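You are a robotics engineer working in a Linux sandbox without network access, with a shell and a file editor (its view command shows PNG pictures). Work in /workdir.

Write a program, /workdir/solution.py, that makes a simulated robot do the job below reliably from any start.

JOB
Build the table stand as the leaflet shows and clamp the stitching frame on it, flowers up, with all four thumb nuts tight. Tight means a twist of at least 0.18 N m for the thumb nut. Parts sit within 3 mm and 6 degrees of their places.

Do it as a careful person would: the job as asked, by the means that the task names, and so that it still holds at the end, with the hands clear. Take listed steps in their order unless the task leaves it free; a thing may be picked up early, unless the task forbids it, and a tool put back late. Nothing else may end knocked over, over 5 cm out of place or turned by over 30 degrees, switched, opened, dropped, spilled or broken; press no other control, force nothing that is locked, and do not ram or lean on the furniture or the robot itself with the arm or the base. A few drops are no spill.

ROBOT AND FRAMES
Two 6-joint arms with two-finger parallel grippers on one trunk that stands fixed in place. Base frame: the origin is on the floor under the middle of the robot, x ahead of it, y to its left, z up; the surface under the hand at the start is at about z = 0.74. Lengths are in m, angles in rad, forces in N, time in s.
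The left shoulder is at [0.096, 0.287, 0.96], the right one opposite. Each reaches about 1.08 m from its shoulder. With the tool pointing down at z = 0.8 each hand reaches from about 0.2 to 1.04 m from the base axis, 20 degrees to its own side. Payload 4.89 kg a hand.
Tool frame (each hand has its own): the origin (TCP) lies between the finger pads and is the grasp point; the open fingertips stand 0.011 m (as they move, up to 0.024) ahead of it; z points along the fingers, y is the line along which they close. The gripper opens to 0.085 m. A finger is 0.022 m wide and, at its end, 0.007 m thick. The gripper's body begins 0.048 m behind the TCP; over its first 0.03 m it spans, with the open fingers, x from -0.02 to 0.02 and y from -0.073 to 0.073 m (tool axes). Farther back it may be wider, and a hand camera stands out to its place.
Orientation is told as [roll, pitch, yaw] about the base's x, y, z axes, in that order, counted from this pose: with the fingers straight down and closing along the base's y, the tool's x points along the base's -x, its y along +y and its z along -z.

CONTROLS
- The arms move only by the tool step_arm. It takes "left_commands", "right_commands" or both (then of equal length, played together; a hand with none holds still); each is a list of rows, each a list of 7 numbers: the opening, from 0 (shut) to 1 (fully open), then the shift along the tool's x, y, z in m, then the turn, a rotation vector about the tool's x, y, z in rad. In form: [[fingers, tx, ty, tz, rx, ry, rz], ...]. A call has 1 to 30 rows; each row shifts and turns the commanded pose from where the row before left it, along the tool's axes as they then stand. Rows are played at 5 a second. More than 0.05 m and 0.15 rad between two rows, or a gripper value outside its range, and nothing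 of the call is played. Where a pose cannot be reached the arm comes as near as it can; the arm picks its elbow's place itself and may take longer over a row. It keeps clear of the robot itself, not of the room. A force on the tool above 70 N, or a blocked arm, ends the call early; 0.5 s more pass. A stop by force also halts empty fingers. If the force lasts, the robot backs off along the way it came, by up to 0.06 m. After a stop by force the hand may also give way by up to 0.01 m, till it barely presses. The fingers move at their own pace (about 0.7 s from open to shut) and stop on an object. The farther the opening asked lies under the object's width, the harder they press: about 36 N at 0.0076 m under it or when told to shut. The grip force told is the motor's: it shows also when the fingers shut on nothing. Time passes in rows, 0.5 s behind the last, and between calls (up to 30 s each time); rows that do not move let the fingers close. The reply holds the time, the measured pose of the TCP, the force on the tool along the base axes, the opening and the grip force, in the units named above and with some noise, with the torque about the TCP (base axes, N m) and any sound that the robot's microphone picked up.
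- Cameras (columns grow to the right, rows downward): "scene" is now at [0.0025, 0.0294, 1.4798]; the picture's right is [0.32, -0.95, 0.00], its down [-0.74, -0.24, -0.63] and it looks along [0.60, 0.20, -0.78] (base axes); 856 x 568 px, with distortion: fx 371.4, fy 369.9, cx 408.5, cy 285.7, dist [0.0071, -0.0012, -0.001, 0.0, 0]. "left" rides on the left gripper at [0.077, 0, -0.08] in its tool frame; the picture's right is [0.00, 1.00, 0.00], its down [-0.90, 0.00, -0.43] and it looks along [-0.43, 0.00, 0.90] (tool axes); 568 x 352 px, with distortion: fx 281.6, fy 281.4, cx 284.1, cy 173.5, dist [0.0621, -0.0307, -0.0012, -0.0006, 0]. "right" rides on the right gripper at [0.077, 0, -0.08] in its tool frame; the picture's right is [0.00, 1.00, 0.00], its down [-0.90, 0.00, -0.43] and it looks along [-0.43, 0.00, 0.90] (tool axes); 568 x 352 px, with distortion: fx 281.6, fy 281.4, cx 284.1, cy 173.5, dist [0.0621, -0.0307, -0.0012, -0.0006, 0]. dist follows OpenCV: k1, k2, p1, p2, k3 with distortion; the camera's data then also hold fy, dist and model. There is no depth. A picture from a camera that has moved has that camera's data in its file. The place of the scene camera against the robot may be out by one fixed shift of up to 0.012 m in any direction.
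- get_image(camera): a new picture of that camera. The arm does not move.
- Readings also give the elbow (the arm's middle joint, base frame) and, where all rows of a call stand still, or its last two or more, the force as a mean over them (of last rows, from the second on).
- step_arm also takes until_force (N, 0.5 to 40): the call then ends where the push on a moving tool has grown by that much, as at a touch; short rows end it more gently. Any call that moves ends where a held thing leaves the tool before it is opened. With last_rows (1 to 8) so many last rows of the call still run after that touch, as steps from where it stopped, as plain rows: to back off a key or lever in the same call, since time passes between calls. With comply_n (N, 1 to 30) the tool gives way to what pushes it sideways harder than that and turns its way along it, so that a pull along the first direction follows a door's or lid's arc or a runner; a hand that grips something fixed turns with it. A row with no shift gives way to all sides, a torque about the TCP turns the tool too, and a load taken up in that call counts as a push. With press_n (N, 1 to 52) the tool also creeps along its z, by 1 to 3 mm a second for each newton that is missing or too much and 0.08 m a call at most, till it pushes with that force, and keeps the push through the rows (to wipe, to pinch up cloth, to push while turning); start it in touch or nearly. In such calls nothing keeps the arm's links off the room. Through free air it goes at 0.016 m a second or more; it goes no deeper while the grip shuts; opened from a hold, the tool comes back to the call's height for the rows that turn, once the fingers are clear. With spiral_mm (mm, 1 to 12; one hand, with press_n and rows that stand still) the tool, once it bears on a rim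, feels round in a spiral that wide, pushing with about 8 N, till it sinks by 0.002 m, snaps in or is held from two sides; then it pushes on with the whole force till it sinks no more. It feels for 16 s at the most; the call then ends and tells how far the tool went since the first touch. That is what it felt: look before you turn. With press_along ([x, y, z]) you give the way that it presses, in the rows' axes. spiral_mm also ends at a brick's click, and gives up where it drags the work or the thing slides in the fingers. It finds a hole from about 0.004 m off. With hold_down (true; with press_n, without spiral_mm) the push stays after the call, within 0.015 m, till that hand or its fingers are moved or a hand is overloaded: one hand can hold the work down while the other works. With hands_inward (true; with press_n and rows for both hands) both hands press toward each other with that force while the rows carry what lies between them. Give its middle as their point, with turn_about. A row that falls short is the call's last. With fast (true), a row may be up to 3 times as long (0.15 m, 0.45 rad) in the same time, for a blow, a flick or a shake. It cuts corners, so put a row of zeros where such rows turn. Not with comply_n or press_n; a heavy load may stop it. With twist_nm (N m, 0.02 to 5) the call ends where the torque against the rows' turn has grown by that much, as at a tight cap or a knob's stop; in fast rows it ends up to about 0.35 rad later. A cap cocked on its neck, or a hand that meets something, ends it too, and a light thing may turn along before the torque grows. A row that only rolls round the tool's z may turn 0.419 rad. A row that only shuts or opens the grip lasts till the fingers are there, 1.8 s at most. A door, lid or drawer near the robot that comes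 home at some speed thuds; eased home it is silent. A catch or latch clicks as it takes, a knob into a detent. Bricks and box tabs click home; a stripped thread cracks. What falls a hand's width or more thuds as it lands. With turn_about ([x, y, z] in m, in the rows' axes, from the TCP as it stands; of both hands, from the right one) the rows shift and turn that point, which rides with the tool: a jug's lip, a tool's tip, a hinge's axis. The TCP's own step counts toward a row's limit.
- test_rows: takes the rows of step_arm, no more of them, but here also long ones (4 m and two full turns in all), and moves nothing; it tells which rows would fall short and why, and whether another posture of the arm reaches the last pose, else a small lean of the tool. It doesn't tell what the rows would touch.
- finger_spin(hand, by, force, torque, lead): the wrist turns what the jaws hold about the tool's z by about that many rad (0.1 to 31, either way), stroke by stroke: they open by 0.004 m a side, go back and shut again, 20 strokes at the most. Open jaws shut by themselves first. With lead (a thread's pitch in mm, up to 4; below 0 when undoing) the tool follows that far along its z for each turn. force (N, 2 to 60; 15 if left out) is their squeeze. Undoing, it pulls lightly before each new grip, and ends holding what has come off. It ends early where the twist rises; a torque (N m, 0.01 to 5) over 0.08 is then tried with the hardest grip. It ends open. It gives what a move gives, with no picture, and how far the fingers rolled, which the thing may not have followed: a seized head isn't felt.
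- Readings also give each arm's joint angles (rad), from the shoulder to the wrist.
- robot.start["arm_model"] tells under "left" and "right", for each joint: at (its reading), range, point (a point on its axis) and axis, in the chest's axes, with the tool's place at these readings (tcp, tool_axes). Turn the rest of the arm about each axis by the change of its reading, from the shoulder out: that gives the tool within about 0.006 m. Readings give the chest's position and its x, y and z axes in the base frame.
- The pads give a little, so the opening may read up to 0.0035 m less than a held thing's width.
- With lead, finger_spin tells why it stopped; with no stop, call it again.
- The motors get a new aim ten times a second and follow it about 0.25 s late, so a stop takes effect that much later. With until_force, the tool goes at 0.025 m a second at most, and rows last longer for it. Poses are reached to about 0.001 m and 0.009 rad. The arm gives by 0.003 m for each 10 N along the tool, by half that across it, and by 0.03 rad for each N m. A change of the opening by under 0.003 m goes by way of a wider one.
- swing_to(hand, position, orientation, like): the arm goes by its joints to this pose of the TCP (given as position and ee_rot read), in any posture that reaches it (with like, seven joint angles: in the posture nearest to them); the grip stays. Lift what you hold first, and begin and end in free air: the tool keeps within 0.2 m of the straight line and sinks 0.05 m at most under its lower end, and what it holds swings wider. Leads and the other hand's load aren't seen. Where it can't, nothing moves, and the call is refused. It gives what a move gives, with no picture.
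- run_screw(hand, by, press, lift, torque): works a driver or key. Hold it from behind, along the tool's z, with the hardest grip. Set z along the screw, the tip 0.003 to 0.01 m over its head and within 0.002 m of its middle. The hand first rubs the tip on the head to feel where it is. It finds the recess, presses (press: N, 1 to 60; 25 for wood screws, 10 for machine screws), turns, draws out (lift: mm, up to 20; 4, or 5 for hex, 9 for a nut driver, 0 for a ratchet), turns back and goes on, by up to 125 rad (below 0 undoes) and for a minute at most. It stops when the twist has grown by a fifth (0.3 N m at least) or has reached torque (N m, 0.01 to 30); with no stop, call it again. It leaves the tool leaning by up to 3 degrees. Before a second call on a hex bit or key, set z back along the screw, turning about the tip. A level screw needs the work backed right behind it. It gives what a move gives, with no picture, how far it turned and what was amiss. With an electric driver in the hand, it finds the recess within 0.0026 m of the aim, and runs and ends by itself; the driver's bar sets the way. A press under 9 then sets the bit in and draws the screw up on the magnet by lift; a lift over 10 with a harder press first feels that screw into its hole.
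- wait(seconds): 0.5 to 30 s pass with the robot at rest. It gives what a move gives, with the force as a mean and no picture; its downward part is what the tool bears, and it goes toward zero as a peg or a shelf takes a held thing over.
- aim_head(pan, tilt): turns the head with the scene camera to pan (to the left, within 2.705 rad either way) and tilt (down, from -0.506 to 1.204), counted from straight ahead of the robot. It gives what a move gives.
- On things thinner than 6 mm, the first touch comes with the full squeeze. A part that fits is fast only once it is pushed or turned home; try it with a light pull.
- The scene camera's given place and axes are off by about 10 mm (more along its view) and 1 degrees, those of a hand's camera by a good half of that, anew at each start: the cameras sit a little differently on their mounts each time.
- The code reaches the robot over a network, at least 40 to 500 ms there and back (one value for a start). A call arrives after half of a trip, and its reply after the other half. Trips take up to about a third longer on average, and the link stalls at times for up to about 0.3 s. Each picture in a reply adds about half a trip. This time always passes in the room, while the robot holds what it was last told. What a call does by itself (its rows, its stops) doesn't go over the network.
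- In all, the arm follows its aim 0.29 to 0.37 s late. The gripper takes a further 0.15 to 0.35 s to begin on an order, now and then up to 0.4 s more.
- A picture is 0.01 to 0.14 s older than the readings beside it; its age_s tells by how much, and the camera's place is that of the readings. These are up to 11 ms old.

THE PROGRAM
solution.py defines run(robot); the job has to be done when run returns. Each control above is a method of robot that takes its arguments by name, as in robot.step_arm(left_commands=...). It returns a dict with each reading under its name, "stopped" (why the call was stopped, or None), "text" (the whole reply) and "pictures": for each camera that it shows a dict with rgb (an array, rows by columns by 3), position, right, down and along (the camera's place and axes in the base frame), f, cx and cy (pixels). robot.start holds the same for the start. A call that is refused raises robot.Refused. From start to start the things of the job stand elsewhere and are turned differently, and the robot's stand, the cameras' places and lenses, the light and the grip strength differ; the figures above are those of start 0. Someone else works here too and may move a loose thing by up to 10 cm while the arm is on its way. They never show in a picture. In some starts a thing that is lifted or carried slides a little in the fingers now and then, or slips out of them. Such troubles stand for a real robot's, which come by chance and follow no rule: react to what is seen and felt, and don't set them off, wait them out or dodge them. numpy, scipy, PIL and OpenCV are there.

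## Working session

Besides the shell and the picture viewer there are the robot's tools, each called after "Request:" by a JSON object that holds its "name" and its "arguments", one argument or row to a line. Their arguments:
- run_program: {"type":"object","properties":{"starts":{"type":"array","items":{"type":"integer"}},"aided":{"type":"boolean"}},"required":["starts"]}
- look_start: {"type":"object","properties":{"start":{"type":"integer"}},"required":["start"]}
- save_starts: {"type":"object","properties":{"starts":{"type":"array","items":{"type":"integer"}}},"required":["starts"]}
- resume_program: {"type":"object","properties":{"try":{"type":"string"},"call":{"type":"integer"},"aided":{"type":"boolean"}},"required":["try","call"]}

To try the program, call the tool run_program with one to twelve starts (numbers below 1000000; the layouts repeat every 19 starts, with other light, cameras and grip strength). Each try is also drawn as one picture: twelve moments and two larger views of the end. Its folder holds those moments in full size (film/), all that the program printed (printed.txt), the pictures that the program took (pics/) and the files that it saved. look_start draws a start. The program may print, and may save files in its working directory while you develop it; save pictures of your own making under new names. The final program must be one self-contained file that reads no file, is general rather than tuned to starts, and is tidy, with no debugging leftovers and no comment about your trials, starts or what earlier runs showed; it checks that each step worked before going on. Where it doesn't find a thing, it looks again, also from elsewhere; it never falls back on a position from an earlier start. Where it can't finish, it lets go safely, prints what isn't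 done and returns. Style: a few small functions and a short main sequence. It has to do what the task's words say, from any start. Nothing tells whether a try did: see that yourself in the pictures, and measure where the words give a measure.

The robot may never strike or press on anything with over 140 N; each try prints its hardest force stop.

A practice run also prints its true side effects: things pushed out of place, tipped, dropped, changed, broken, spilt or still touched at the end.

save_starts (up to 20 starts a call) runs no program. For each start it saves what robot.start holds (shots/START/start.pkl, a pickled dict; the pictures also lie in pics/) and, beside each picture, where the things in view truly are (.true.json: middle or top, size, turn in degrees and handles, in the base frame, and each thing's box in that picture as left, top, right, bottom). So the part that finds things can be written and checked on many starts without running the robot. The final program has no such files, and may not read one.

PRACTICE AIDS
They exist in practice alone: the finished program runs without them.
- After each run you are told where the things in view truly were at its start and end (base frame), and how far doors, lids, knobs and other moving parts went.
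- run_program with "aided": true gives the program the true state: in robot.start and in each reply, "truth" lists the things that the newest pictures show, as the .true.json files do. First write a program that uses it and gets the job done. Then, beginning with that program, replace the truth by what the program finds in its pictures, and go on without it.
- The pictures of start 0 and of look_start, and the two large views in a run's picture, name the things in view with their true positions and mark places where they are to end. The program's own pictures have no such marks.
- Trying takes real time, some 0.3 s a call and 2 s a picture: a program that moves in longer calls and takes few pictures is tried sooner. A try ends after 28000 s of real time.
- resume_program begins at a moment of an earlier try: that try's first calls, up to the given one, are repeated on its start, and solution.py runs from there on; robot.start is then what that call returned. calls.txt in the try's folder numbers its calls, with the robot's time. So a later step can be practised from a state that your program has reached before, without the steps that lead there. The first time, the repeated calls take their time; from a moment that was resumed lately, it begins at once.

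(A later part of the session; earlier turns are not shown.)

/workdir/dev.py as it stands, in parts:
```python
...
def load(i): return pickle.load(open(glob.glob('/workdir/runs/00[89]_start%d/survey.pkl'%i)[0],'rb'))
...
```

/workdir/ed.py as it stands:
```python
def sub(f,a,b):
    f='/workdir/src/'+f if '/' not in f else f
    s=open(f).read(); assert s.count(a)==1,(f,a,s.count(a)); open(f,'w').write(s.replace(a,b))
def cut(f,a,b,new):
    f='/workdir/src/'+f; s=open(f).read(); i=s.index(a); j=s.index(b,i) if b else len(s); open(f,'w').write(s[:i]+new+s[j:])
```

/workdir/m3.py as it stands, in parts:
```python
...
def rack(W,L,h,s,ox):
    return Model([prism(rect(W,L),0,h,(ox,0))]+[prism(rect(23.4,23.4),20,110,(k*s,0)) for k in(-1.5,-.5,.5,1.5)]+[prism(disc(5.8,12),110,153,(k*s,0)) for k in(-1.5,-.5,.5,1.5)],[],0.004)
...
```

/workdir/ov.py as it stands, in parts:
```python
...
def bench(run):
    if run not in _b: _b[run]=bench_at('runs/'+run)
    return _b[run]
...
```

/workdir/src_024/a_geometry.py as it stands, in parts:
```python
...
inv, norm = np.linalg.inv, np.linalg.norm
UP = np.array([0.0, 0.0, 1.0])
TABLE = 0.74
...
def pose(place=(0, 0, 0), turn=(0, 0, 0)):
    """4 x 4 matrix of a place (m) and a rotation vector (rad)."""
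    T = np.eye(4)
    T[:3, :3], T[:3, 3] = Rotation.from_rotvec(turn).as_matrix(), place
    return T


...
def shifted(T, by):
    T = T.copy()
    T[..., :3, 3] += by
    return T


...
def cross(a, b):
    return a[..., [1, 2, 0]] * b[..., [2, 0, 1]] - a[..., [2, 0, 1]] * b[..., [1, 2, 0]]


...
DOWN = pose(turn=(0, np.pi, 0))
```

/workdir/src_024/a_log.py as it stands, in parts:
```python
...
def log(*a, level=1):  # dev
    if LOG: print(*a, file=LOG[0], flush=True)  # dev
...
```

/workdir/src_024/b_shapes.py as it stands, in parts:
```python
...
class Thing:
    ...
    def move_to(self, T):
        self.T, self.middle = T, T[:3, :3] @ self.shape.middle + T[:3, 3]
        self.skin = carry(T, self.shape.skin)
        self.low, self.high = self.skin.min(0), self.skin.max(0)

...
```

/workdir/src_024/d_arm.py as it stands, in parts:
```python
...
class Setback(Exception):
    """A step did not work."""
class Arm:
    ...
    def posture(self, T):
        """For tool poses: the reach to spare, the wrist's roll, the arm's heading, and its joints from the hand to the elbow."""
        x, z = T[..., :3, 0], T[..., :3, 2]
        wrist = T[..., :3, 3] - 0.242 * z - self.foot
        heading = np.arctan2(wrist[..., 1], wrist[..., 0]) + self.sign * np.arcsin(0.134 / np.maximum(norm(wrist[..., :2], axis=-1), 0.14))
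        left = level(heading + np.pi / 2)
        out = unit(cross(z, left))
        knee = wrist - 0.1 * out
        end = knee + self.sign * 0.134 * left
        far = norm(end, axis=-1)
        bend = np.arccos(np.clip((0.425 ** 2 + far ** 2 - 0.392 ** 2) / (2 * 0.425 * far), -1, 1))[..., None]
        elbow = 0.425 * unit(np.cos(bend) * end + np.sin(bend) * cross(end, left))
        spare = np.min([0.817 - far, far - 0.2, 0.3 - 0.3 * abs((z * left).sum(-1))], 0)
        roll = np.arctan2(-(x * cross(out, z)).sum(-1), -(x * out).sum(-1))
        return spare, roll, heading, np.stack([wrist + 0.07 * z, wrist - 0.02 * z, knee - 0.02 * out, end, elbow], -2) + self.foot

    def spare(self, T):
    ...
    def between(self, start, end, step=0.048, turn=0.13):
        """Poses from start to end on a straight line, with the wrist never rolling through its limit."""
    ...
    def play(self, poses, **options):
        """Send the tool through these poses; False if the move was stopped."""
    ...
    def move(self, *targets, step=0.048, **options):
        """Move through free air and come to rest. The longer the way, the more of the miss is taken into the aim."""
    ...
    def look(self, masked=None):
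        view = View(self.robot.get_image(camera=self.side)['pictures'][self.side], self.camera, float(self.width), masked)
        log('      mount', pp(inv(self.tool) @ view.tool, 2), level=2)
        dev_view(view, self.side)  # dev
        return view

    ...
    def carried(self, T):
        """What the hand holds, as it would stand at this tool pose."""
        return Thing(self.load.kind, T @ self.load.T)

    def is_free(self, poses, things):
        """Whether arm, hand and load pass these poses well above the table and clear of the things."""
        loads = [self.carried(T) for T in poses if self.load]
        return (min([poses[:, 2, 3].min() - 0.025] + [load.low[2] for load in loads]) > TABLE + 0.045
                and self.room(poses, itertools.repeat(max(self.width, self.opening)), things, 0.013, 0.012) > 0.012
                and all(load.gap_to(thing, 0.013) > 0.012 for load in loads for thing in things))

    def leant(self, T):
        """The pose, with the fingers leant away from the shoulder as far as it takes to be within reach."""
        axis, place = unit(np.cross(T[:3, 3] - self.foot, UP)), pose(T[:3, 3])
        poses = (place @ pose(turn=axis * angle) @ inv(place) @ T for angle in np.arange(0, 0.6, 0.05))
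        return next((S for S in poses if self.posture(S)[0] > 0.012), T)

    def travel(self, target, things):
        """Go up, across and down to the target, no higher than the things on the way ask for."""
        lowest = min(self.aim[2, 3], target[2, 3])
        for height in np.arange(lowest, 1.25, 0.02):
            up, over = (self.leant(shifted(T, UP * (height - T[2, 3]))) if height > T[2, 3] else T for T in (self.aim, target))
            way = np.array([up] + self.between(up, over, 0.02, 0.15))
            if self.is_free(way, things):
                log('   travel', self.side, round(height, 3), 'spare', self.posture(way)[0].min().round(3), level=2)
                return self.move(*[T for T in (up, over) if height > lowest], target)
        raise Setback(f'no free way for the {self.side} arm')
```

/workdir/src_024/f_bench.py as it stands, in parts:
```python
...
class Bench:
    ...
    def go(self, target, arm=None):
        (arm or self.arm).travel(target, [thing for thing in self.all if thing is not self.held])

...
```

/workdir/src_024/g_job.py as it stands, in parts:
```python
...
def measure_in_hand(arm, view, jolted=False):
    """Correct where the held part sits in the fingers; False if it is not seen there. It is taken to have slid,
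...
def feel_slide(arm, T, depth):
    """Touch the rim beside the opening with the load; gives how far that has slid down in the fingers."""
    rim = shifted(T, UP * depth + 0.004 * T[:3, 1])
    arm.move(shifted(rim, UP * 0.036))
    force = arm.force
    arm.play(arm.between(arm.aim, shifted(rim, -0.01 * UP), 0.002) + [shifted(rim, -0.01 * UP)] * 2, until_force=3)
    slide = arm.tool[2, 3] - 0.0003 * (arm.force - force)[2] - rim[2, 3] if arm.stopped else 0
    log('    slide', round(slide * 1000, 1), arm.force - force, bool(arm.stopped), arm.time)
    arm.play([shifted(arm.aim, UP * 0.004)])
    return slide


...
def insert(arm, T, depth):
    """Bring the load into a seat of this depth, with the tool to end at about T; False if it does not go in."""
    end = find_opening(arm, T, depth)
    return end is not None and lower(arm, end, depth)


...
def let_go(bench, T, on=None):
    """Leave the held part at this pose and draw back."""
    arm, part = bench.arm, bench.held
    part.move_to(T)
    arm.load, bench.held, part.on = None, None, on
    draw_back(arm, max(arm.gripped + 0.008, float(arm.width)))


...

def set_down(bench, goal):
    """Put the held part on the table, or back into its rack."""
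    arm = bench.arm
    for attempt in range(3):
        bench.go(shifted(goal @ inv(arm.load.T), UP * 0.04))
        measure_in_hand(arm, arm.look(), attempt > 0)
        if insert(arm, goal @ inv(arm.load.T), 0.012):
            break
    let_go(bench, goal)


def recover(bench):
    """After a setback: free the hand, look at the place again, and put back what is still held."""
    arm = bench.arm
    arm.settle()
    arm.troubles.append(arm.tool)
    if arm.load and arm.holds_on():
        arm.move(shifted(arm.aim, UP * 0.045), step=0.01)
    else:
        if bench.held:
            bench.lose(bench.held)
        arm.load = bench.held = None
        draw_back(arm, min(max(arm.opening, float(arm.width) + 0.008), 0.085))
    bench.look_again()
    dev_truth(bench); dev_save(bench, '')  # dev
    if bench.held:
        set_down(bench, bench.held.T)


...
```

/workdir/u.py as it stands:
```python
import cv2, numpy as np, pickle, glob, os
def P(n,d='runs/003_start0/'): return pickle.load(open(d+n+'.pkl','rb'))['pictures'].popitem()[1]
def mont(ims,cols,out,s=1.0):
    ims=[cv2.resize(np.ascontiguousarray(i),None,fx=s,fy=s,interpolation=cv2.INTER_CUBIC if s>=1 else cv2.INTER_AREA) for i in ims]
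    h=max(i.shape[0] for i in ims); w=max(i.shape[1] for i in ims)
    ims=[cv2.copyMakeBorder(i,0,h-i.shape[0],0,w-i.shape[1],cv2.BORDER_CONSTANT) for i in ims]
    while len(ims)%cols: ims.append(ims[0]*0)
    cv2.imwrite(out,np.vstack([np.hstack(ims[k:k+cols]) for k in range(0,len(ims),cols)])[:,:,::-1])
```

```bash
cd /workdir && sed -i "s#f='/workdir/src/'+f if '/' not in f else f#f='/workdir/src/'+f+'.py'*(f[-3:]!='.py') if '/' not in f else f#; s#    f='/workdir/src/'+f; s=open#    f='/workdir/src/'+f+'.py'*(f[-3:]!='.py'); s=open#" ed.py && python - <<'E'
from ed import *
sub('d_arm','''        """For tool poses: the reach to spare, the wrist's roll, the arm's heading, and its joints from the hand to the elbow."""''',
'''        """For tool poses: the room to spare within the arm's reach and off the robot's base and other shoulder,
        the wrist's roll, the arm's heading, and its joints from the hand to the elbow."""''')
sub('d_arm','''        spare = np.min([0.817 - far, far - 0.2, 0.3 - 0.3 * abs((z * left).sum(-1))], 0)
        roll = np.arctan2(-(x * cross(out, z)).sum(-1), -(x * out).sum(-1))
        return spare, roll, heading, np.stack([wrist + 0.07 * z, wrist - 0.02 * z, knee - 0.02 * out, end, elbow], -2) + self.foot
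''','''        joints = np.stack([wrist + 0.07 * z, wrist - 0.02 * z, knee - 0.02 * out, end, elbow], -2) + self.foot
        ahead, aside, high = np.moveaxis(joints[..., :4, :], -1, 0)
        clear = np.minimum(np.maximum(ahead - 0.27, high - 0.86), np.maximum(ahead - 0.31, self.sign * aside + 0.18)).min(-1)
        spare = np.min([0.817 - far, far - 0.2, 0.275 - 0.3 * abs(self.sign * (z * left).sum(-1) + 0.08), clear], 0)
        return spare, np.arctan2(-(x * cross(out, z)).sum(-1), -(x * out).sum(-1)), heading, joints
''')
sub('d_arm','''        """Whether arm, hand and load pass these poses well above the table and clear of the things."""
        loads = [self.carried(T) for T in poses if self.load]
        return (min([poses[:, 2, 3].min() - 0.025] + [load.low[2] for load in loads]) > TABLE + 0.045
''','''        """Whether arm, hand and load can pass these poses clear of the table and the things, also if the load slides a little."""
        loads = [self.carried(shifted(T, -0.02 * UP)) for T in poses if self.load]
        return (self.posture(poses)[0].min() > min(self.posture(poses[0])[0], 0) - 0.005
                and min([poses[:, 2, 3].min() - 0.03] + [load.low[2] for load in loads]) > TABLE + 0.04
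''')
cut('d_arm','''    def travel(self''','''        raise Setback(f'no free way''','''    def travel(self, target, things):
        """Go up, across and down to the target, no higher than the things on the way ask for; if need be by a detour."""
        lowest = min(self.aim[2, 3], target[2, 3])
        for detour, height in itertools.product(([], [pose((0.62, 0.2 * self.sign, 0)) @ DOWN]), np.arange(lowest, 1.25, 0.02)):
            stops = [self.leant(shifted(T, UP * (height - T[2, 3]))) if height > T[2, 3] else T for T in (self.aim, *detour, target)]
            way = np.array(sum((self.between(*ends, 0.02, 0.15) for ends in itertools.pairwise(stops)), stops[:1]))
            if self.is_free(way, things):
                log('   travel', self.side, round(height, 3), 'spare', self.posture(way)[0].min().round(3), 'detour' * len(detour), level=2)
                return self.move(*(stops if height > lowest else stops[1:-1]), target)
''')
sub('g_job','''    rim = shifted(T, UP * depth + 0.004 * T[:3, 1])
    arm.move(shifted(rim, UP * 0.036))
    force = arm.force
    arm.play(arm.between(arm.aim, shifted(rim, -0.01 * UP), 0.002) + [shifted(rim, -0.01 * UP)] * 2, until_force=3)
''','''    rim = shifted(T, UP * depth + 0.004 * T[:3, 1])
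    arm.move(shifted(rim, UP * 0.06))
    force = arm.force
    arm.play([shifted(rim, UP * z / 1000) for z in (*range(56, 12, -4), *range(12, -11, -2), -10, -10)], until_force=3)
''')
cut('g_job','def set_down','def recover','''def set_down(bench, goal):
    """Put the held part on the table, or back into its rack. One that touches down early has slid in the fingers."""
    arm = bench.arm
    for attempt in range(3):
        bench.go(shifted(goal @ inv(arm.load.T), UP * 0.08))
        measure_in_hand(arm, arm.look(), attempt > 0)
        T = goal @ inv(arm.load.T)
        if not arm.play([shifted(T, UP * z) for z in np.linspace(0.075, 0.02, 12)], until_force=5):
            arm.load.move_to(inv(shifted(T, UP * (arm.tool - T)[2, 3])) @ goal)
        elif insert(arm, T, 0.012):
            break
    let_go(bench, goal)


''')
E
grep -n "side bar \[\|frame \[\|SETBACK\|placed\|peck\|lower\|TRUTH\|DROP" runs/024_start209/log.txt | cut -c1-210 | tail -70
```

```text
111:DROP dish [519.9, 299.9, 855.9, -179.8, 0.0, -90.0]
112:SETBACK dev drop
145:TRUTH 5 {'name': 'pincushion', 'centre': [0.834, 0.148, 0.762], 'size': [0.04, 0.04, 0.044], 'yaw': 87.0, 'tilt': 0, 'foot_top_z': [0.74, 0.784]}
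164:    peck 0 [0.12, 0.05, 0.6, -0.29, 0.27, -0.1] F [-0.7  1.6 -0.3] M [0.03 0.   0.04] 199.7
165:    lower [0.27, -0.12, 0.1, -0.0, 0.21, -0.04] [-1.1  0.3  5.1] [0.23 0.01 0.04] 201.4 False
170:  placed dish 0.83 [-0.2, -0.4, 0.0, 0.0, 0.0, -0.3] of 0.83 0.79
194:    peck 0 [0.18, -0.34, 8.0, -0.32, -0.03, -0.36] F [ 1.  -1.3  0.4] M [-0.01 -0.02 -0.03] 232.7
195:    lower [0.43, -0.51, 0.3, -0.57, -0.08, -0.36] [-0.8 -1.7  4.2] [-0.14  0.01 -0.01] 234.9 False
200:  placed pincushion 0.85 [0.4, -0.0, 0.0, 0.0, 0.0, 0.0] of 0.85 0.85
223:    peck 0 [-0.07, -0.16, 10.28, 0.03, -0.2, 0.1] F [ 0.9 -0.2 -0.1] M [ 0.01 -0.04  0.02] 273.1
224:    lower [0.3, 0.0, 0.08, -0.02, -0.2, 0.1] [-1.2 -0.4  3.2] [0.   0.01 0.03] 275.4 False
229:  placed leg 0.83 [-0.3, 0.2, 0.0, 0.0, 0.0, -0.0] of 0.83 0.82
252:    peck 0 [-0.19, 0.38, 10.12, -0.12, -0.17, -0.0] F [-0.5 -1.3 -0.7] M [-0.14 -0.04  0.01] 313.1
253:    lower [0.02, 0.36, 0.42, 0.1, -0.52, -0.0] [1.4 0.3 3.6] [-0.03 -0.09  0.02] 315.5 False
258:  placed leg 0.81 [-0.4, -0.4, 0.0, 0.0, 0.0, 0.3] of 0.81 0.81
281:    peck 0 [0.26, 0.07, 9.55, -0.18, -0.23, -0.01] F [0.5 0.4 0.2] M [ 0.08 -0.08  0.02] 356.0
282:    lower [-0.15, -0.15, 0.45, -0.12, -0.34, -0.01] [1.1 0.  6.8] [ 0.08 -0.07  0.  ] 358.3 False
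287:  placed leg 0.84 [-0.1, -0.2, 0.0, 0.0, 0.0, 0.6] of 0.84 0.84
310:    peck 0 [0.01, 0.11, 9.64, 0.03, -0.06, -0.17] F [-0.8  1.4 -0.4] M [ 0.01 -0.03  0.01] 399.4
311:    lower [-0.39, 0.26, 0.24, 0.15, -0.23, -0.17] [-0.3 -0.8  5.4] [0.03 0.   0.03] 401.6 False
316:  placed leg 0.88 [0.3, -0.0, 0.0, 0.0, 0.0, -0.3] of 0.88 0.87
318:side bar [120.0, 0.0, 112.0, 0.0, 0.0, 0.0] True 0.33 left [840.9, 359.9, 738.6, 0.0, 0.0, 6.8] [-15.0, -0.0, 25.8, 180.0, 0.0, -90.0] 0.057 
329:DROP side bar [634.3, 155.1, 965.4, 179.9, 0.0, -172.6]
330:SETBACK dev drop
365:side bar [120.0, 0.0, 112.0, 0.0, 0.0, 0.0] True 0.33 left [717.9, 620.6, 738.6, 0.0, 0.0, 44.0] [-15.0, -0.0, 25.8, 180.0, 0.0, -90.0] 0.057 
382:    peck 0 [0.53, -0.15, 37.2, 0.11, 0.06, 0.31] F [ 0.5 -0.9 -1. ] M [-0.02  0.   -0.03] 492.4
383:    lower [0.5, 0.08, 0.3, 0.11, 0.0, 0.2] [ 0.6 -1.2  2.7] [ 0.   -0.21 -0.02] 496.7 False
388:  placed side bar 0.83 [0.1, 0.6, 0.0, 0.0, 0.0, 0.2] of 0.83 0.85
390:side bar [-120.0, 0.0, 112.0, 0.0, 0.0, 180.0] True 0.51 left [707.6, 218.9, 760.6, 0.0, 0.0, -55.5] [-14.1, 0.0, 27.9, -174.0, 0.0, 90.0] 0.057 
400:DROP side bar [662.7, 310.2, 952.6, 179.5, 2.0, 114.3]
401:SETBACK dev drop
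498:TRUTH 7 {'name': 'stand leg', 'centre': [0.724, 0.142, 0.823], 'size': [0.024, 0.024, 0.148], 'yaw': 180.0, 'tilt': 5, 'foot_top_z': [0.748, 0.898]}
499:TRUTH 32 {'name': 'side bar', 'centre': [0.63, 0.111, 0.846], 'size': [0.039, 0.228, 0.02], 'yaw': -75.0, 'tilt': 12, 'foot_top_z': [0.813, 0.88]}
501:side bar [-120.0, 0.0, 112.0, 0.0, 0.0, 180.0] True 0.29 left [677.8, 278.6, 760.6, 0.0, 0.0, 5.2] [-15.0, 0.0, 25.8, 180.0, 0.0, 90.0] 0.057 
518:    peck 0 [-0.03, -0.53, 37.0, 0.5, 0.06, -0.07] F [ 0.1  0.1 -0.1] M [-0.02 -0.04  0.01] 643.7
519:    lower [-0.25, -0.43, 0.0, 0.38, 0.06, -0.07] [ 0.  -0.1  4. ] [-0.08  0.1   0.  ] 648.0 False
524:  placed side bar 0.85 [-0.1, 0.5, 0.0, 0.0, 0.0, 0.0] of 0.85 0.86
526:frame [0.0, 0.0, 124.0, 0.0, 0.0, 0.0] True 0.18 left [518.8, 569.1, 738.6, 0.0, 0.0, -86.8] [-40.0, 67.0, 29.4, 180.0, 0.0, 180.0] 0.034 
543:    peck 0 [0.6, -0.19, 3.1, -0.06, -0.08, 0.05] F [-0.8  1.   0.1] M [-0.21 -0.21 -0.05] 675.4
545:    peck 1 [0.6, -0.19, 3.5, 0.06, -0.02, 0.11] F [0.3 0.6 0.9] M [-0.15 -0.13  0.02] 679.2
547:    peck 2 [-0.4, -1.09, 3.5, 0.06, 0.03, 0.17] F [ 0.6 -0.4 -1.1] M [-0.11 -0.12  0.03] 682.9
549:    peck 3 [0.8, -1.49, 3.1, -0.06, -0.02, 0.17] F [0.3 0.1 0.8] M [-0.18 -0.19 -0.02] 686.6
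551:    peck 4 [-0.0, 1.11, 2.9, 0.06, -0.02, 0.17] F [ 1.  -0.4  0.8] M [-0.14 -0.09 -0.01] 690.3
553:    peck 5 [-0.4, -2.59, 3.2, 0.17, 0.09, 0.17] F [ 0.1  0.1 -0.7] M [-0.1  -0.03 -0.01] 694.1
554:    lower [0.14, -0.45, 0.4, 0.17, -0.31, 0.16] [-1.   0.   4.1] [-0.09 -0.22 -0.01] 696.0 False
559:  placed frame 0.79 [2.2, -0.5, 2.3, 2.2, -0.1, 0.2] of 0.39 0.79
560:SETBACK the frame does not sit in its place
585:TRUTH 6 {'name': 'stand leg', 'centre': [0.724, 0.142, 0.822], 'size': [0.024, 0.024, 0.148], 'yaw': 180.0, 'tilt': 4, 'foot_top_z': [0.748, 0.897]}
586:TRUTH 32 {'name': 'side bar', 'centre': [0.631, 0.111, 0.846], 'size': [0.039, 0.228, 0.02], 'yaw': -75.0, 'tilt': 11, 'foot_top_z': [0.815, 0.878]}
588:frame [0.0, 0.0, 124.0, 0.0, 0.0, 0.0] True 0.02 left [631.8, 256.1, 864.7, 1.7, 0.1, -89.7] [-40.0, -67.0, 29.4, 180.0, 0.0, 0.0] 0.034 
605:    peck 0 [0.81, -0.08, 3.18, 0.08, -0.29, -0.12] F [ 0.  -0.2 -0.2] M [-0.04 -0.19 -0.01] 746.2
607:    peck 1 [0.21, -0.48, 2.88, 0.08, -0.29, -0.12] F [ 0.5 -0.1 -0.7] M [-0.1  -0.15 -0.05] 750.0
609:    peck 2 [1.21, 0.52, 2.98, 0.08, -0.29, -0.12] F [-0.3 -0.5  1.4] M [-0.05 -0.2   0.04] 753.7
611:    peck 3 [-0.29, 1.32, 3.08, 0.19, -0.12, -0.18] F [ 0.6  0.3 -0.3] M [-0.02 -0.03 -0.05] 757.4
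612:    lower [0.52, -0.56, -0.02, 0.36, -0.64, -0.07] [-1.8 -0.5  3.1] [ 0.01 -0.3   0.03] 759.3 False
617:  placed frame 0.78 [-0.7, 0.4, 1.2, 1.5, 0.1, -0.0] of 0.54 0.78
```

```bash
cd /workdir && sed -n 362,526p runs/024_start209/log.txt | cut -c1-200 | grep -v "mount\|miss\|review t\|review card\|review [hdp]" ; ls runs/024_start209/film
```

```text
  recall side bar board 0.14 [8.5, -2.4, 0.1, 1.9, -18.5, -0.1]
  search side bar 4 2 [(0.86, [708.0, 219.0, 761.0, 0.0, 0.0, -55.0])]
==== call 174 cpu 66 real 549
side bar [120.0, 0.0, 112.0, 0.0, 0.0, 0.0] True 0.33 left [717.9, 620.6, 738.6, 0.0, 0.0, 44.0] [-15.0, -0.0, 25.8, 180.0, 0.0, -90.0] 0.057 
   travel left 0.879 spare 0.213
      pic 50 call 176
  seen 0.89 [0.1, 0.6, 0.0, 0.0, 0.0, -0.0]
  gripped 38.6 of 39.0 [0.3 0.1 0.1] 478.7 43.8
   travel left 0.915 spare 0.203
      pic 51 call 181
  stand 0.82 243 [-0.09, 0.13, 0.0, 0.0, 0.0, 0.17]
  in hand 0.78 [-0.0, -0.2, 0.0, 0.0, 0.0, -0.0] of 0.78 0.79 0.79
  seat 0.0 0 [0.0, 0.0, 0.0, 0.0, 0.0, 0.0]
    peck 0 [0.53, -0.15, 37.2, 0.11, 0.06, 0.31] F [ 0.5 -0.9 -1. ] M [-0.02  0.   -0.03] 492.4
    lower [0.5, 0.08, 0.3, 0.11, 0.0, 0.2] [ 0.6 -1.2  2.7] [ 0.   -0.21 -0.02] 496.7 False
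    borne True 0.30015488385315425
      pic 52 call 187
  placed side bar 0.83 [0.1, 0.6, 0.0, 0.0, 0.0, 0.2] of 0.83 0.85
==== call 187 cpu 68 real 577
side bar [-120.0, 0.0, 112.0, 0.0, 0.0, 180.0] True 0.51 left [707.6, 218.9, 760.6, 0.0, 0.0, -55.5] [-14.1, 0.0, 27.9, -174.0, 0.0, 90.0] 0.057 
   travel left 0.861 spare 0.201
      pic 53 call 189
  seen 0.8 [-0.6, -0.4, 0.0, 0.0, 0.0, 0.2]
  gripped 38.7 of 39.0 [-0.9  0.2  0.2] 514.6 43.9
   travel left 0.917 spare 0.19
DROP side bar [662.7, 310.2, 952.6, 179.5, 2.0, 114.3]
SETBACK dev drop
   travel left 0.97 spare 0.233
      pic 54 call 199
   travel left 0.97 spare 0.258
      pic 55 call 201
   travel left 0.96 spare 0.204
      pic 56 call 203
   travel left 0.96 spare 0.204
      pic 57 call 205
  review board 0.7 [0.1, -0.4, 0.0, 0.0, 0.0, -0.1]
  review frame 0.77 [-0.3, -0.2, 0.0, 0.0, 0.0, 0.0]
  recall side bar board 0.14 [4.9, 1.5, 19.5, -1.8, -20.0, 0.0]
  search side bar 6 2 [(0.85, [678.0, 279.0, 761.0, 0.0, 0.0, 5.0])]
  search thumb nut 9 4 []
   travel left 0.97 spare 0.238
   travel right 1.045 spare 0.242
      pic 58 call 208
   travel right 1.046 spare 0.167
      pic 59 call 210
   travel right 1.051 spare 0.109
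      pic 60 call 212
   travel right 1.063 spare 0.028
      pic 61 call 214
   travel right 1.051 spare 0.027
      pic 62 call 216
   travel right 1.045 spare 0.081
      pic 63 call 218
   travel right 1.044 spare 0.163
   travel left 1.045 spare 0.234
      pic 64 call 221
   travel left 1.045 spare 0.165
      pic 65 call 223
   travel left 1.051 spare 0.106
      pic 66 call 225
   travel left 1.063 spare 0.106
      pic 67 call 227
   travel left 1.051 spare 0.11
      pic 68 call 229
   travel left 1.045 spare 0.166
      pic 69 call 231
  review board 0.7 [-0.0, -0.0, 0.0, 0.0, 0.0, 0.0]
  review leg rack 0.93 [0.3, -0.9, 0.0, 0.0, 0.0, 0.0]
  review frame 0.86 [0.4, -0.1, 0.0, 0.0, 0.0, 0.0]
  review side bar 0.83 [0.0, 0.1, 0.0, 0.0, 0.0, -0.0]
  review chart post 0.8 [0.6, 0.5, 0.0, 0.0, 0.0, -0.3]
  search thumb nut 9 3 [(0.78, [506.0, -160.0, 739.0, 0.0, 0.0, -11.0]), (0.69, [615.0, -11.0, 739.0, 0.0, 0.0, -6.0])]
TRUTH 7 {'name': 'stand leg', 'centre': [0.724, 0.142, 0.823], 'size': [0.024, 0.024, 0.148], 'yaw': 180.0, 'tilt': 5, 'foot_top_z': [0.748, 0.898]}
TRUTH 32 {'name': 'side bar', 'centre': [0.63, 0.111, 0.846], 'size': [0.039, 0.228, 0.02], 'yaw': -75.0, 'tilt': 12, 'foot_top_z': [0.813, 0.88]}
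==== call 232 cpu 97 real 737
side bar [-120.0, 0.0, 112.0, 0.0, 0.0, 180.0] True 0.29 left [677.8, 278.6, 760.6, 0.0, 0.0, 5.2] [-15.0, 0.0, 25.8, 180.0, 0.0, 90.0] 0.057 
   travel left 0.861 spare 0.256
      pic 70 call 234
  seen 0.85 [-0.3, -0.4, 0.0, 0.0, 0.0, -0.0]
  gripped 38.6 of 39.0 [-1.6 -0.5  1.2] 631.4 43.3
   travel left 0.916 spare 0.265
      pic 71 call 239
  stand 0.54 237 [0.1, 0.53, 0.0, 0.0, 0.0, 0.0]
  in hand 0.77 [0.2, -0.3, 0.0, 0.0, -0.0, 0.2] of 0.77 0.77 0.78
  seat 0.0 0 [-0.0, 0.0, 0.0, 0.0, 0.0, 0.0]
    peck 0 [-0.03, -0.53, 37.0, 0.5, 0.06, -0.07] F [ 0.1  0.1 -0.1] M [-0.02 -0.04  0.01] 643.7
    lower [-0.25, -0.43, 0.0, 0.38, 0.06, -0.07] [ 0.  -0.1  4. ] [-0.08  0.1   0.  ] 648.0 False
    borne True 0.0003810672830617534
      pic 72 call 245
  placed side bar 0.85 [-0.1, 0.5, 0.0, 0.0, 0.0, 0.0] of 0.85 0.86
==== call 245 cpu 98 real 764
frame [0.0, 0.0, 124.0, 0.0, 0.0, 0.0] True 0.18 left [518.8, 569.1, 738.6, 0.0, 0.0, -86.8] [-40.0, 67.0, 29.4, 180.0, 0.0, 180.0] 0.034 
00_0s.png
01_30s.png
02_61s.png
03_114s.png
04_150s.png
05_202s.png
06_276s.png
07_346s.png
08_443s.png
09_546s.png
10_652s.png
11_774s.png
```

View /workdir/runs/024_start209/film.png

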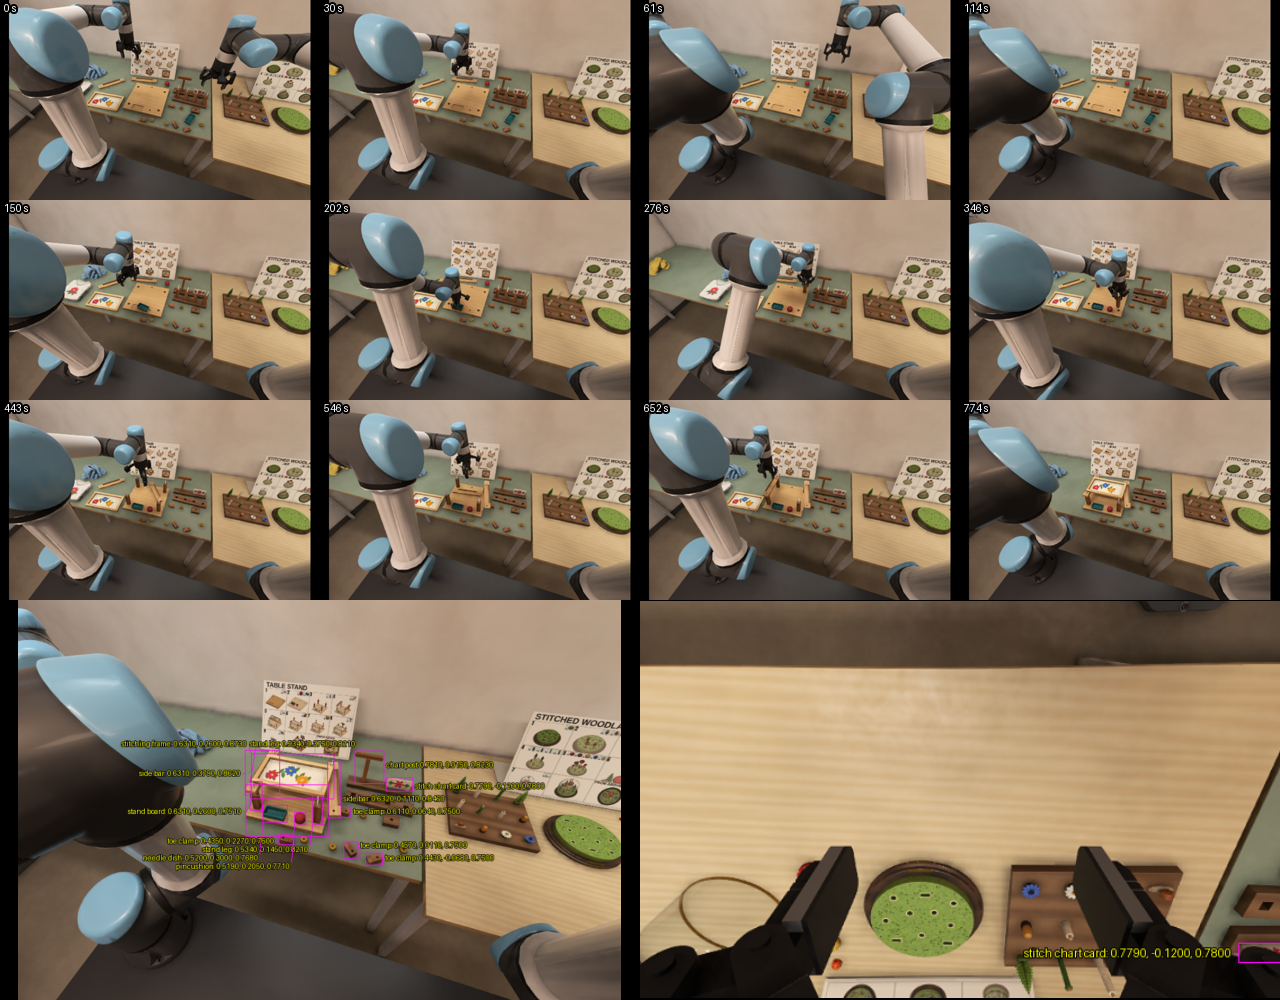

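```bash
cd /workdir && cat sh.py; python sh.py a 3 024_start209:51 024_start209:52 024_start209:53 024_start209:54 024_start209:55 024_start209:57
```

```text
# sh.py out cols run:n[:cx,cy,r] ... raw crops
import sys,pickle,cv2,numpy as np
from u import mont
ims=[]
for a in sys.argv[3:]:
    f=a.split(':'); p,w=pickle.load(open('runs/%s/st/p%03d.pkl'%(f[0],int(f[1])),'rb')); im=p['rgb']
    if len(f)>2:
        cx,cy,r=map(int,f[2].split(',')); k=200/r
        im=cv2.warpAffine(im,np.array([[k,0,200-cx*k],[0,k,200-cy*k]]),(400,400),flags=cv2.INTER_CUBIC)
    im=np.ascontiguousarray(im); cv2.putText(im,f[0][4:]+':'+f[1],(3,14),0,.5,(255,255,0),1); ims.append(im)
mont(ims,int(sys.argv[2]),'v/%s.png'%sys.argv[1],1)
```

View /workdir/v/a.png

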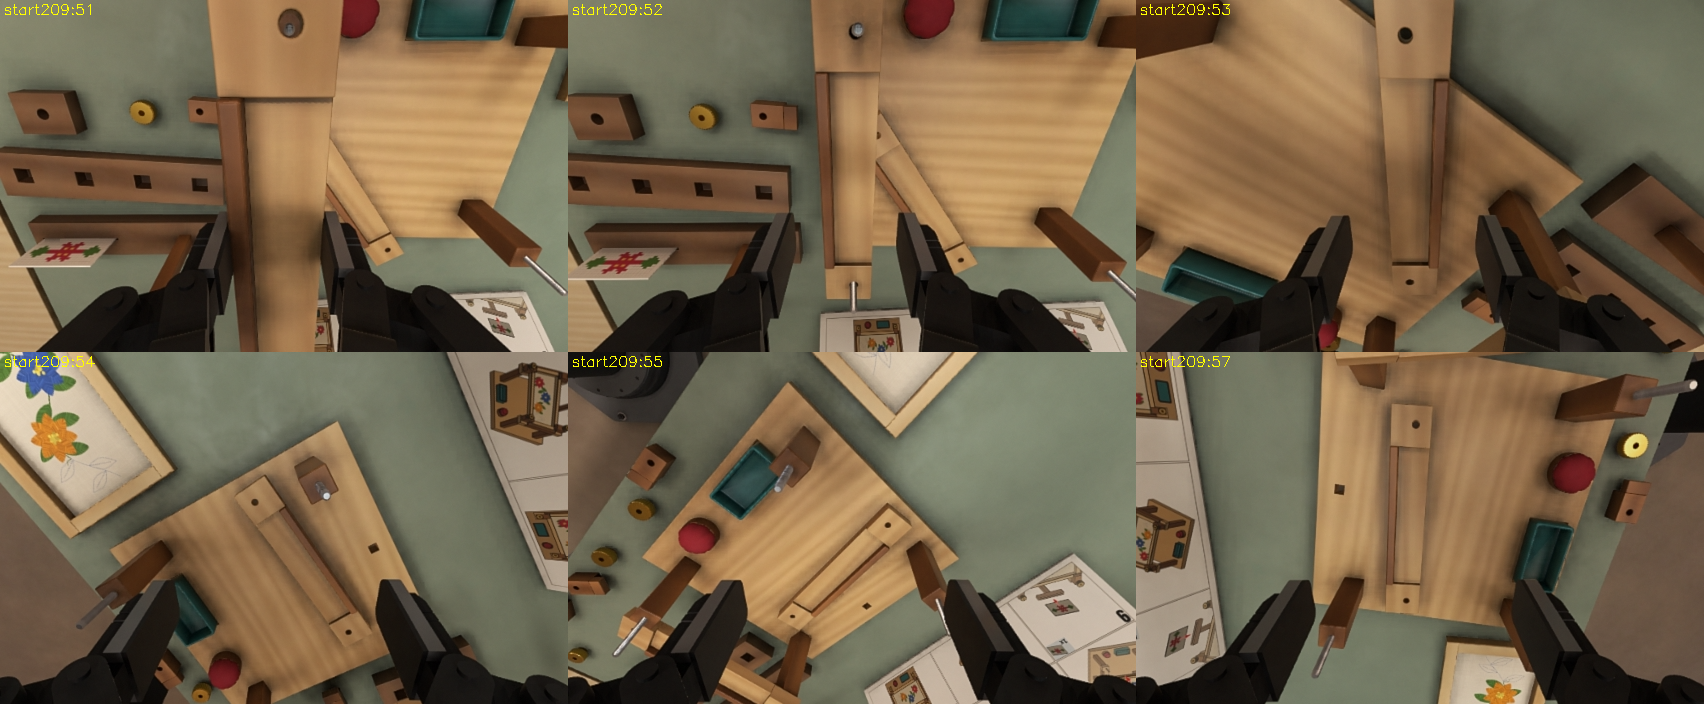

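```bash
cd /workdir && grep -v "mount\|miss\|review\|travel\| pic " runs/024_start205/log.txt | cut -c1-220 | tail -32; echo; grep -v "mount\|miss\|review\|travel\| pic " runs/024_start201/log.txt | cut -c1-220 | tail -52
```

```text
  search side bar 1 3 [(0.81, [762.0, 389.0, 739.0, 0.0, 0.0, 4.0]), (0.79, [632.0, 411.0, 739.0, 0.0, 0.0, -0.0])]
  search dish 1 2 [(0.71, [554.0, -117.0, 739.0, 0.0, 0.0, -77.0])]
  search pincushion 6 2 [(0.8, [582.0, -200.0, 739.0, 0.0, 0.0, 4.0])]
  search holder 1 2 [(0.79, [565.0, -259.0, 739.0, 0.0, 0.0, 90.0]), (0.39, [1044.0, -405.0, 739.0, 0.0, 0.0, 90.0])]
  search toe clamp 1 5 [(0.78, [389.0, 55.0, 739.0, 0.0, 0.0, -151.0]), (0.78, [803.0, 19.0, 739.0, 0.0, 0.0, 92.0]), (0.77, [468.0, -318.0, 739.0, 0.0, 0.0, -110.0]), (0.72, [689.0, -355.0, 739.0, 0.0, 0.0, -87.0])]
  search thumb nut 1 5 [(0.82, [445.0, -258.0, 739.0, 0.0, 0.0, -9.0]), (0.8, [460.0, -108.0, 739.0, 0.0, 0.0, 4.0]), (0.78, [458.0, -180.0, 739.0, 0.0, 0.0, -15.0]), (0.76, [383.0, -329.0, 739.0, 0.0, 0.0, -10.0])]
==== call 42 cpu 29 real 206
dish [-40.0, -112.0, 16.0, 0.0, 0.0, 0.0] True 0.31 left [554.5, -117.3, 739.0, 0.0, 0.0, -77.2] [0.0, -0.0, 33.4, 180.0, 0.0, 0.0] 0.06 
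  seen 0.75 [-0.0, -1.1, 0.0, 0.0, 0.0, 0.1]
  gripped 41.9 of 41.9 [ 0.  -0.7  0.2] 131.5 34.0
DROP dish [534.2, -59.3, 829.7, -179.8, 0.1, -121.4]
SETBACK dev drop
  recall dish board 0.08 [10.4, -0.7, -0.2, -2.6, -0.6, 0.4]
  search dish 6 3 [(0.6, [546.0, -89.0, 739.0, 0.0, 0.0, 81.0])]
  recall dish board 0.12 [0.0, -1.4, -17.1, 2.8, 2.3, -1.4]
  search dish 6 3 [(0.65, [547.0, -90.0, 763.0, -180.0, 0.0, -99.0])]
  recall dish board 0.12 [0.0, -1.4, -17.1, 2.8, 2.3, -1.4]
  search dish 6 2 [(0.65, [547.0, -90.0, 763.0, -180.0, 0.0, -99.0])]
  search dish 78 1 [(0.6, [545.0, -90.0, 739.0, 1.0, 2.0, -99.0]), (0.35, [547.0, -90.0, 769.0, -167.0, 7.0, -97.0])]
==== call 89 cpu 161 real 679
SETBACK no dish can be taken
TRUTH 7 {'name': 'needle dish', 'centre': [0.546, -0.092, 0.752], 'size': [0.08, 0.042, 0.024], 'yaw': 81.0, 'tilt': 0, 'foot_top_z': [0.74, 0.764]}
==== call 101 cpu 175 real 732
SETBACK no dish can be taken
==== call 114 cpu 188 real 786
SETBACK no dish can be taken
TRUTH 6 {'name': 'needle dish', 'centre': [0.546, -0.092, 0.752], 'size': [0.08, 0.042, 0.024], 'yaw': 81.0, 'tilt': 0, 'foot_top_z': [0.74, 0.764]}
==== call 127 cpu 201 real 836
SETBACK no dish can be taken
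TRUTH 6 {'name': 'needle dish', 'centre': [0.546, -0.092, 0.752], 'size': [0.08, 0.042, 0.024], 'yaw': 81.0, 'tilt': 0, 'foot_top_z': [0.74, 0.764]}
==== call 140 cpu 213 real 879
SETBACK no dish can be taken

  search holder 1 11 [(0.33, [393.0, 427.0, 740.0, 0.0, 0.0, 98.0])]
  search thumb nut 9 2 [(0.74, [373.0, 80.0, 740.0, 0.0, 0.0, -11.0]), (0.33, [400.0, -54.0, 762.0, 0.0, 0.0, 1.0])]
  search holder 1 2 [(0.79, [516.0, -160.0, 740.0, 0.0, 0.0, 90.0]), (0.49, [549.0, -381.0, 740.0, 0.0, 0.0, -180.0])]
==== call 284 cpu 117 real 845
side bar [-120.0, 0.0, 112.0, 0.0, 0.0, 180.0] True 0.11 left [467.2, 207.3, 881.6, 7.9, 0.9, -179.4] [-15.0, 0.0, 25.8, 180.0, 0.0, 90.0] 0.057 
  seen 0.83 [0.3, 0.2, -0.0, 0.0, -0.0, -0.1]
  gripped 38.8 of 39.0 [0.6 0.2 0.3] 691.9 19.4
  stand 0.81 228 [0.05, 0.03, 0.0, 0.0, 0.0, 0.03]
  in hand 0.78 [-0.2, 0.2, 0.0, -0.0, 0.0, 0.0] of 0.78 0.77 0.77
  seat 0.0 0 [0.0, 0.0, -0.0, 0.0, 0.0, -0.0]
    peck 0 [0.14, 0.02, 37.6, 0.04, -0.21, -0.39] F [ 0.4  0.1 -1.1] M [-0.02  0.01  0.02] 700.0
    lower [0.86, -0.57, 0.6, 0.04, -0.27, -0.39] [-1.2  1.3  4. ] [-0.02  0.02  0.02] 704.0 False
    borne True 0.603420508958119
  placed side bar 0.82 [-0.2, 0.4, 0.0, 0.0, 0.0, -0.4] of 0.82 0.83
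==== call 297 cpu 118 real 865
frame [0.0, 0.0, 124.0, 0.0, 0.0, 0.0] True 0.12 left [433.9, 523.7, 739.6, 0.0, 0.0, -82.4] [-40.0, -67.0, 29.4, 180.0, 0.0, 180.0] 0.034 
  seen 0.75 [-0.2, 0.8, 0.0, 0.0, 0.0, -0.1]
  gripped 15.9 of 16.0 [-0.4  0.6  0.4] 721.9 20.3
DROP frame [540.4, 294.3, 960.4, -179.9, 0.2, 172.5]
SETBACK dev drop
  recall frame board 0.14 [-3.2, 1.9, 0.3, -2.7, -2.3, 2.8]
  search frame 3 5 []
  recall frame board 0.14 [-2.9, -1.4, 2.5, -0.6, -3.2, 1.7]
  search frame 3 5 [(0.34, [963.0, -400.0, 740.0, 0.0, 0.0, 90.0])]
  recall frame board 0.14 [-2.9, -1.4, 2.5, -0.6, -3.2, 1.7]
  search frame 3 5 [(0.34, [963.0, -400.0, 740.0, 0.0, 0.0, 90.0])]
  search frame 39 0 [(0.7, [560.0, 278.0, 834.0, 0.0, 34.0, -32.0])]
==== call 342 cpu 186 real 1000
frame [0.0, 0.0, 124.0, 0.0, 0.0, 0.0] True 0.48 left [560.5, 278.3, 833.7, 0.1, 34.2, -31.8] [-45.1, -67.0, 27.9, 180.0, -34.2, 0.0] 0.034 
  seen 0.85 [-0.0, -0.1, -0.0, -0.0, 0.0, 0.0]
  gripped 0.4 of 16.0 [-0.8 -0.1 -0.4] 838.1 16.5
SETBACK the frame is not in the grip
==== call 359 cpu 189 real 1024
frame [0.0, 0.0, 124.0, 0.0, 0.0, 0.0] True 0.48 left [560.5, 278.6, 833.7, 0.1, 34.2, -31.9] [-42.5, -67.0, 38.6, 180.0, -22.2, 0.0] 0.034 
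  seen 0.83 [0.4, -0.5, 0.3, -0.1, 0.0, 0.1]
  gripped 0.3 of 16.0 [-0.4  0.3 -0.1] 876.9 15.6
SETBACK the frame is not in the grip
==== call 376 cpu 192 real 1047
frame [0.0, 0.0, 124.0, 0.0, 0.0, 0.0] True 0.48 left [560.2, 278.8, 833.7, 0.1, 34.2, -31.8] [-37.7, -67.0, 49.2, 180.0, -9.2, 0.0] 0.034 
  seen 0.72 [0.9, -0.7, 0.6, -0.1, 0.0, 0.1]
  gripped 0.0 of 16.0 [0.3 0.1 0.8] 916.9 16.2
SETBACK the frame is not in the grip
==== call 393 cpu 194 real 1070
frame [0.0, 0.0, 124.0, 0.0, 0.0, 0.0] True 0.58 right [560.5, 278.5, 833.7, 0.1, 34.2, -31.9] [-45.1, -67.0, 27.9, 180.0, -34.2, 0.0] 0.034 
  seen 0.81 [0.3, -1.1, 0.2, -0.0, 0.0, 0.0]
  gripped 0.1 of 16.0 [ 0.4 -0.1 -0.2] 961.8 16.1
SETBACK the frame is not in the grip
==== call 411 cpu 197 real 1094
frame [0.0, 0.0, 124.0, 0.0, 0.0, 0.0] True 0.58 right [560.5, 277.8, 833.7, 0.1, 34.2, -31.9] [-42.5, -67.0, 38.6, 180.0, -22.2, 0.0] 0.034 
  seen 0.79 [0.1, -0.4, 0.1, -0.0, 0.0, 0.0]
  gripped 0.0 of 16.0 [-0.6  0.1  0.7] 997.8 16.6
SETBACK the frame is not in the grip
```

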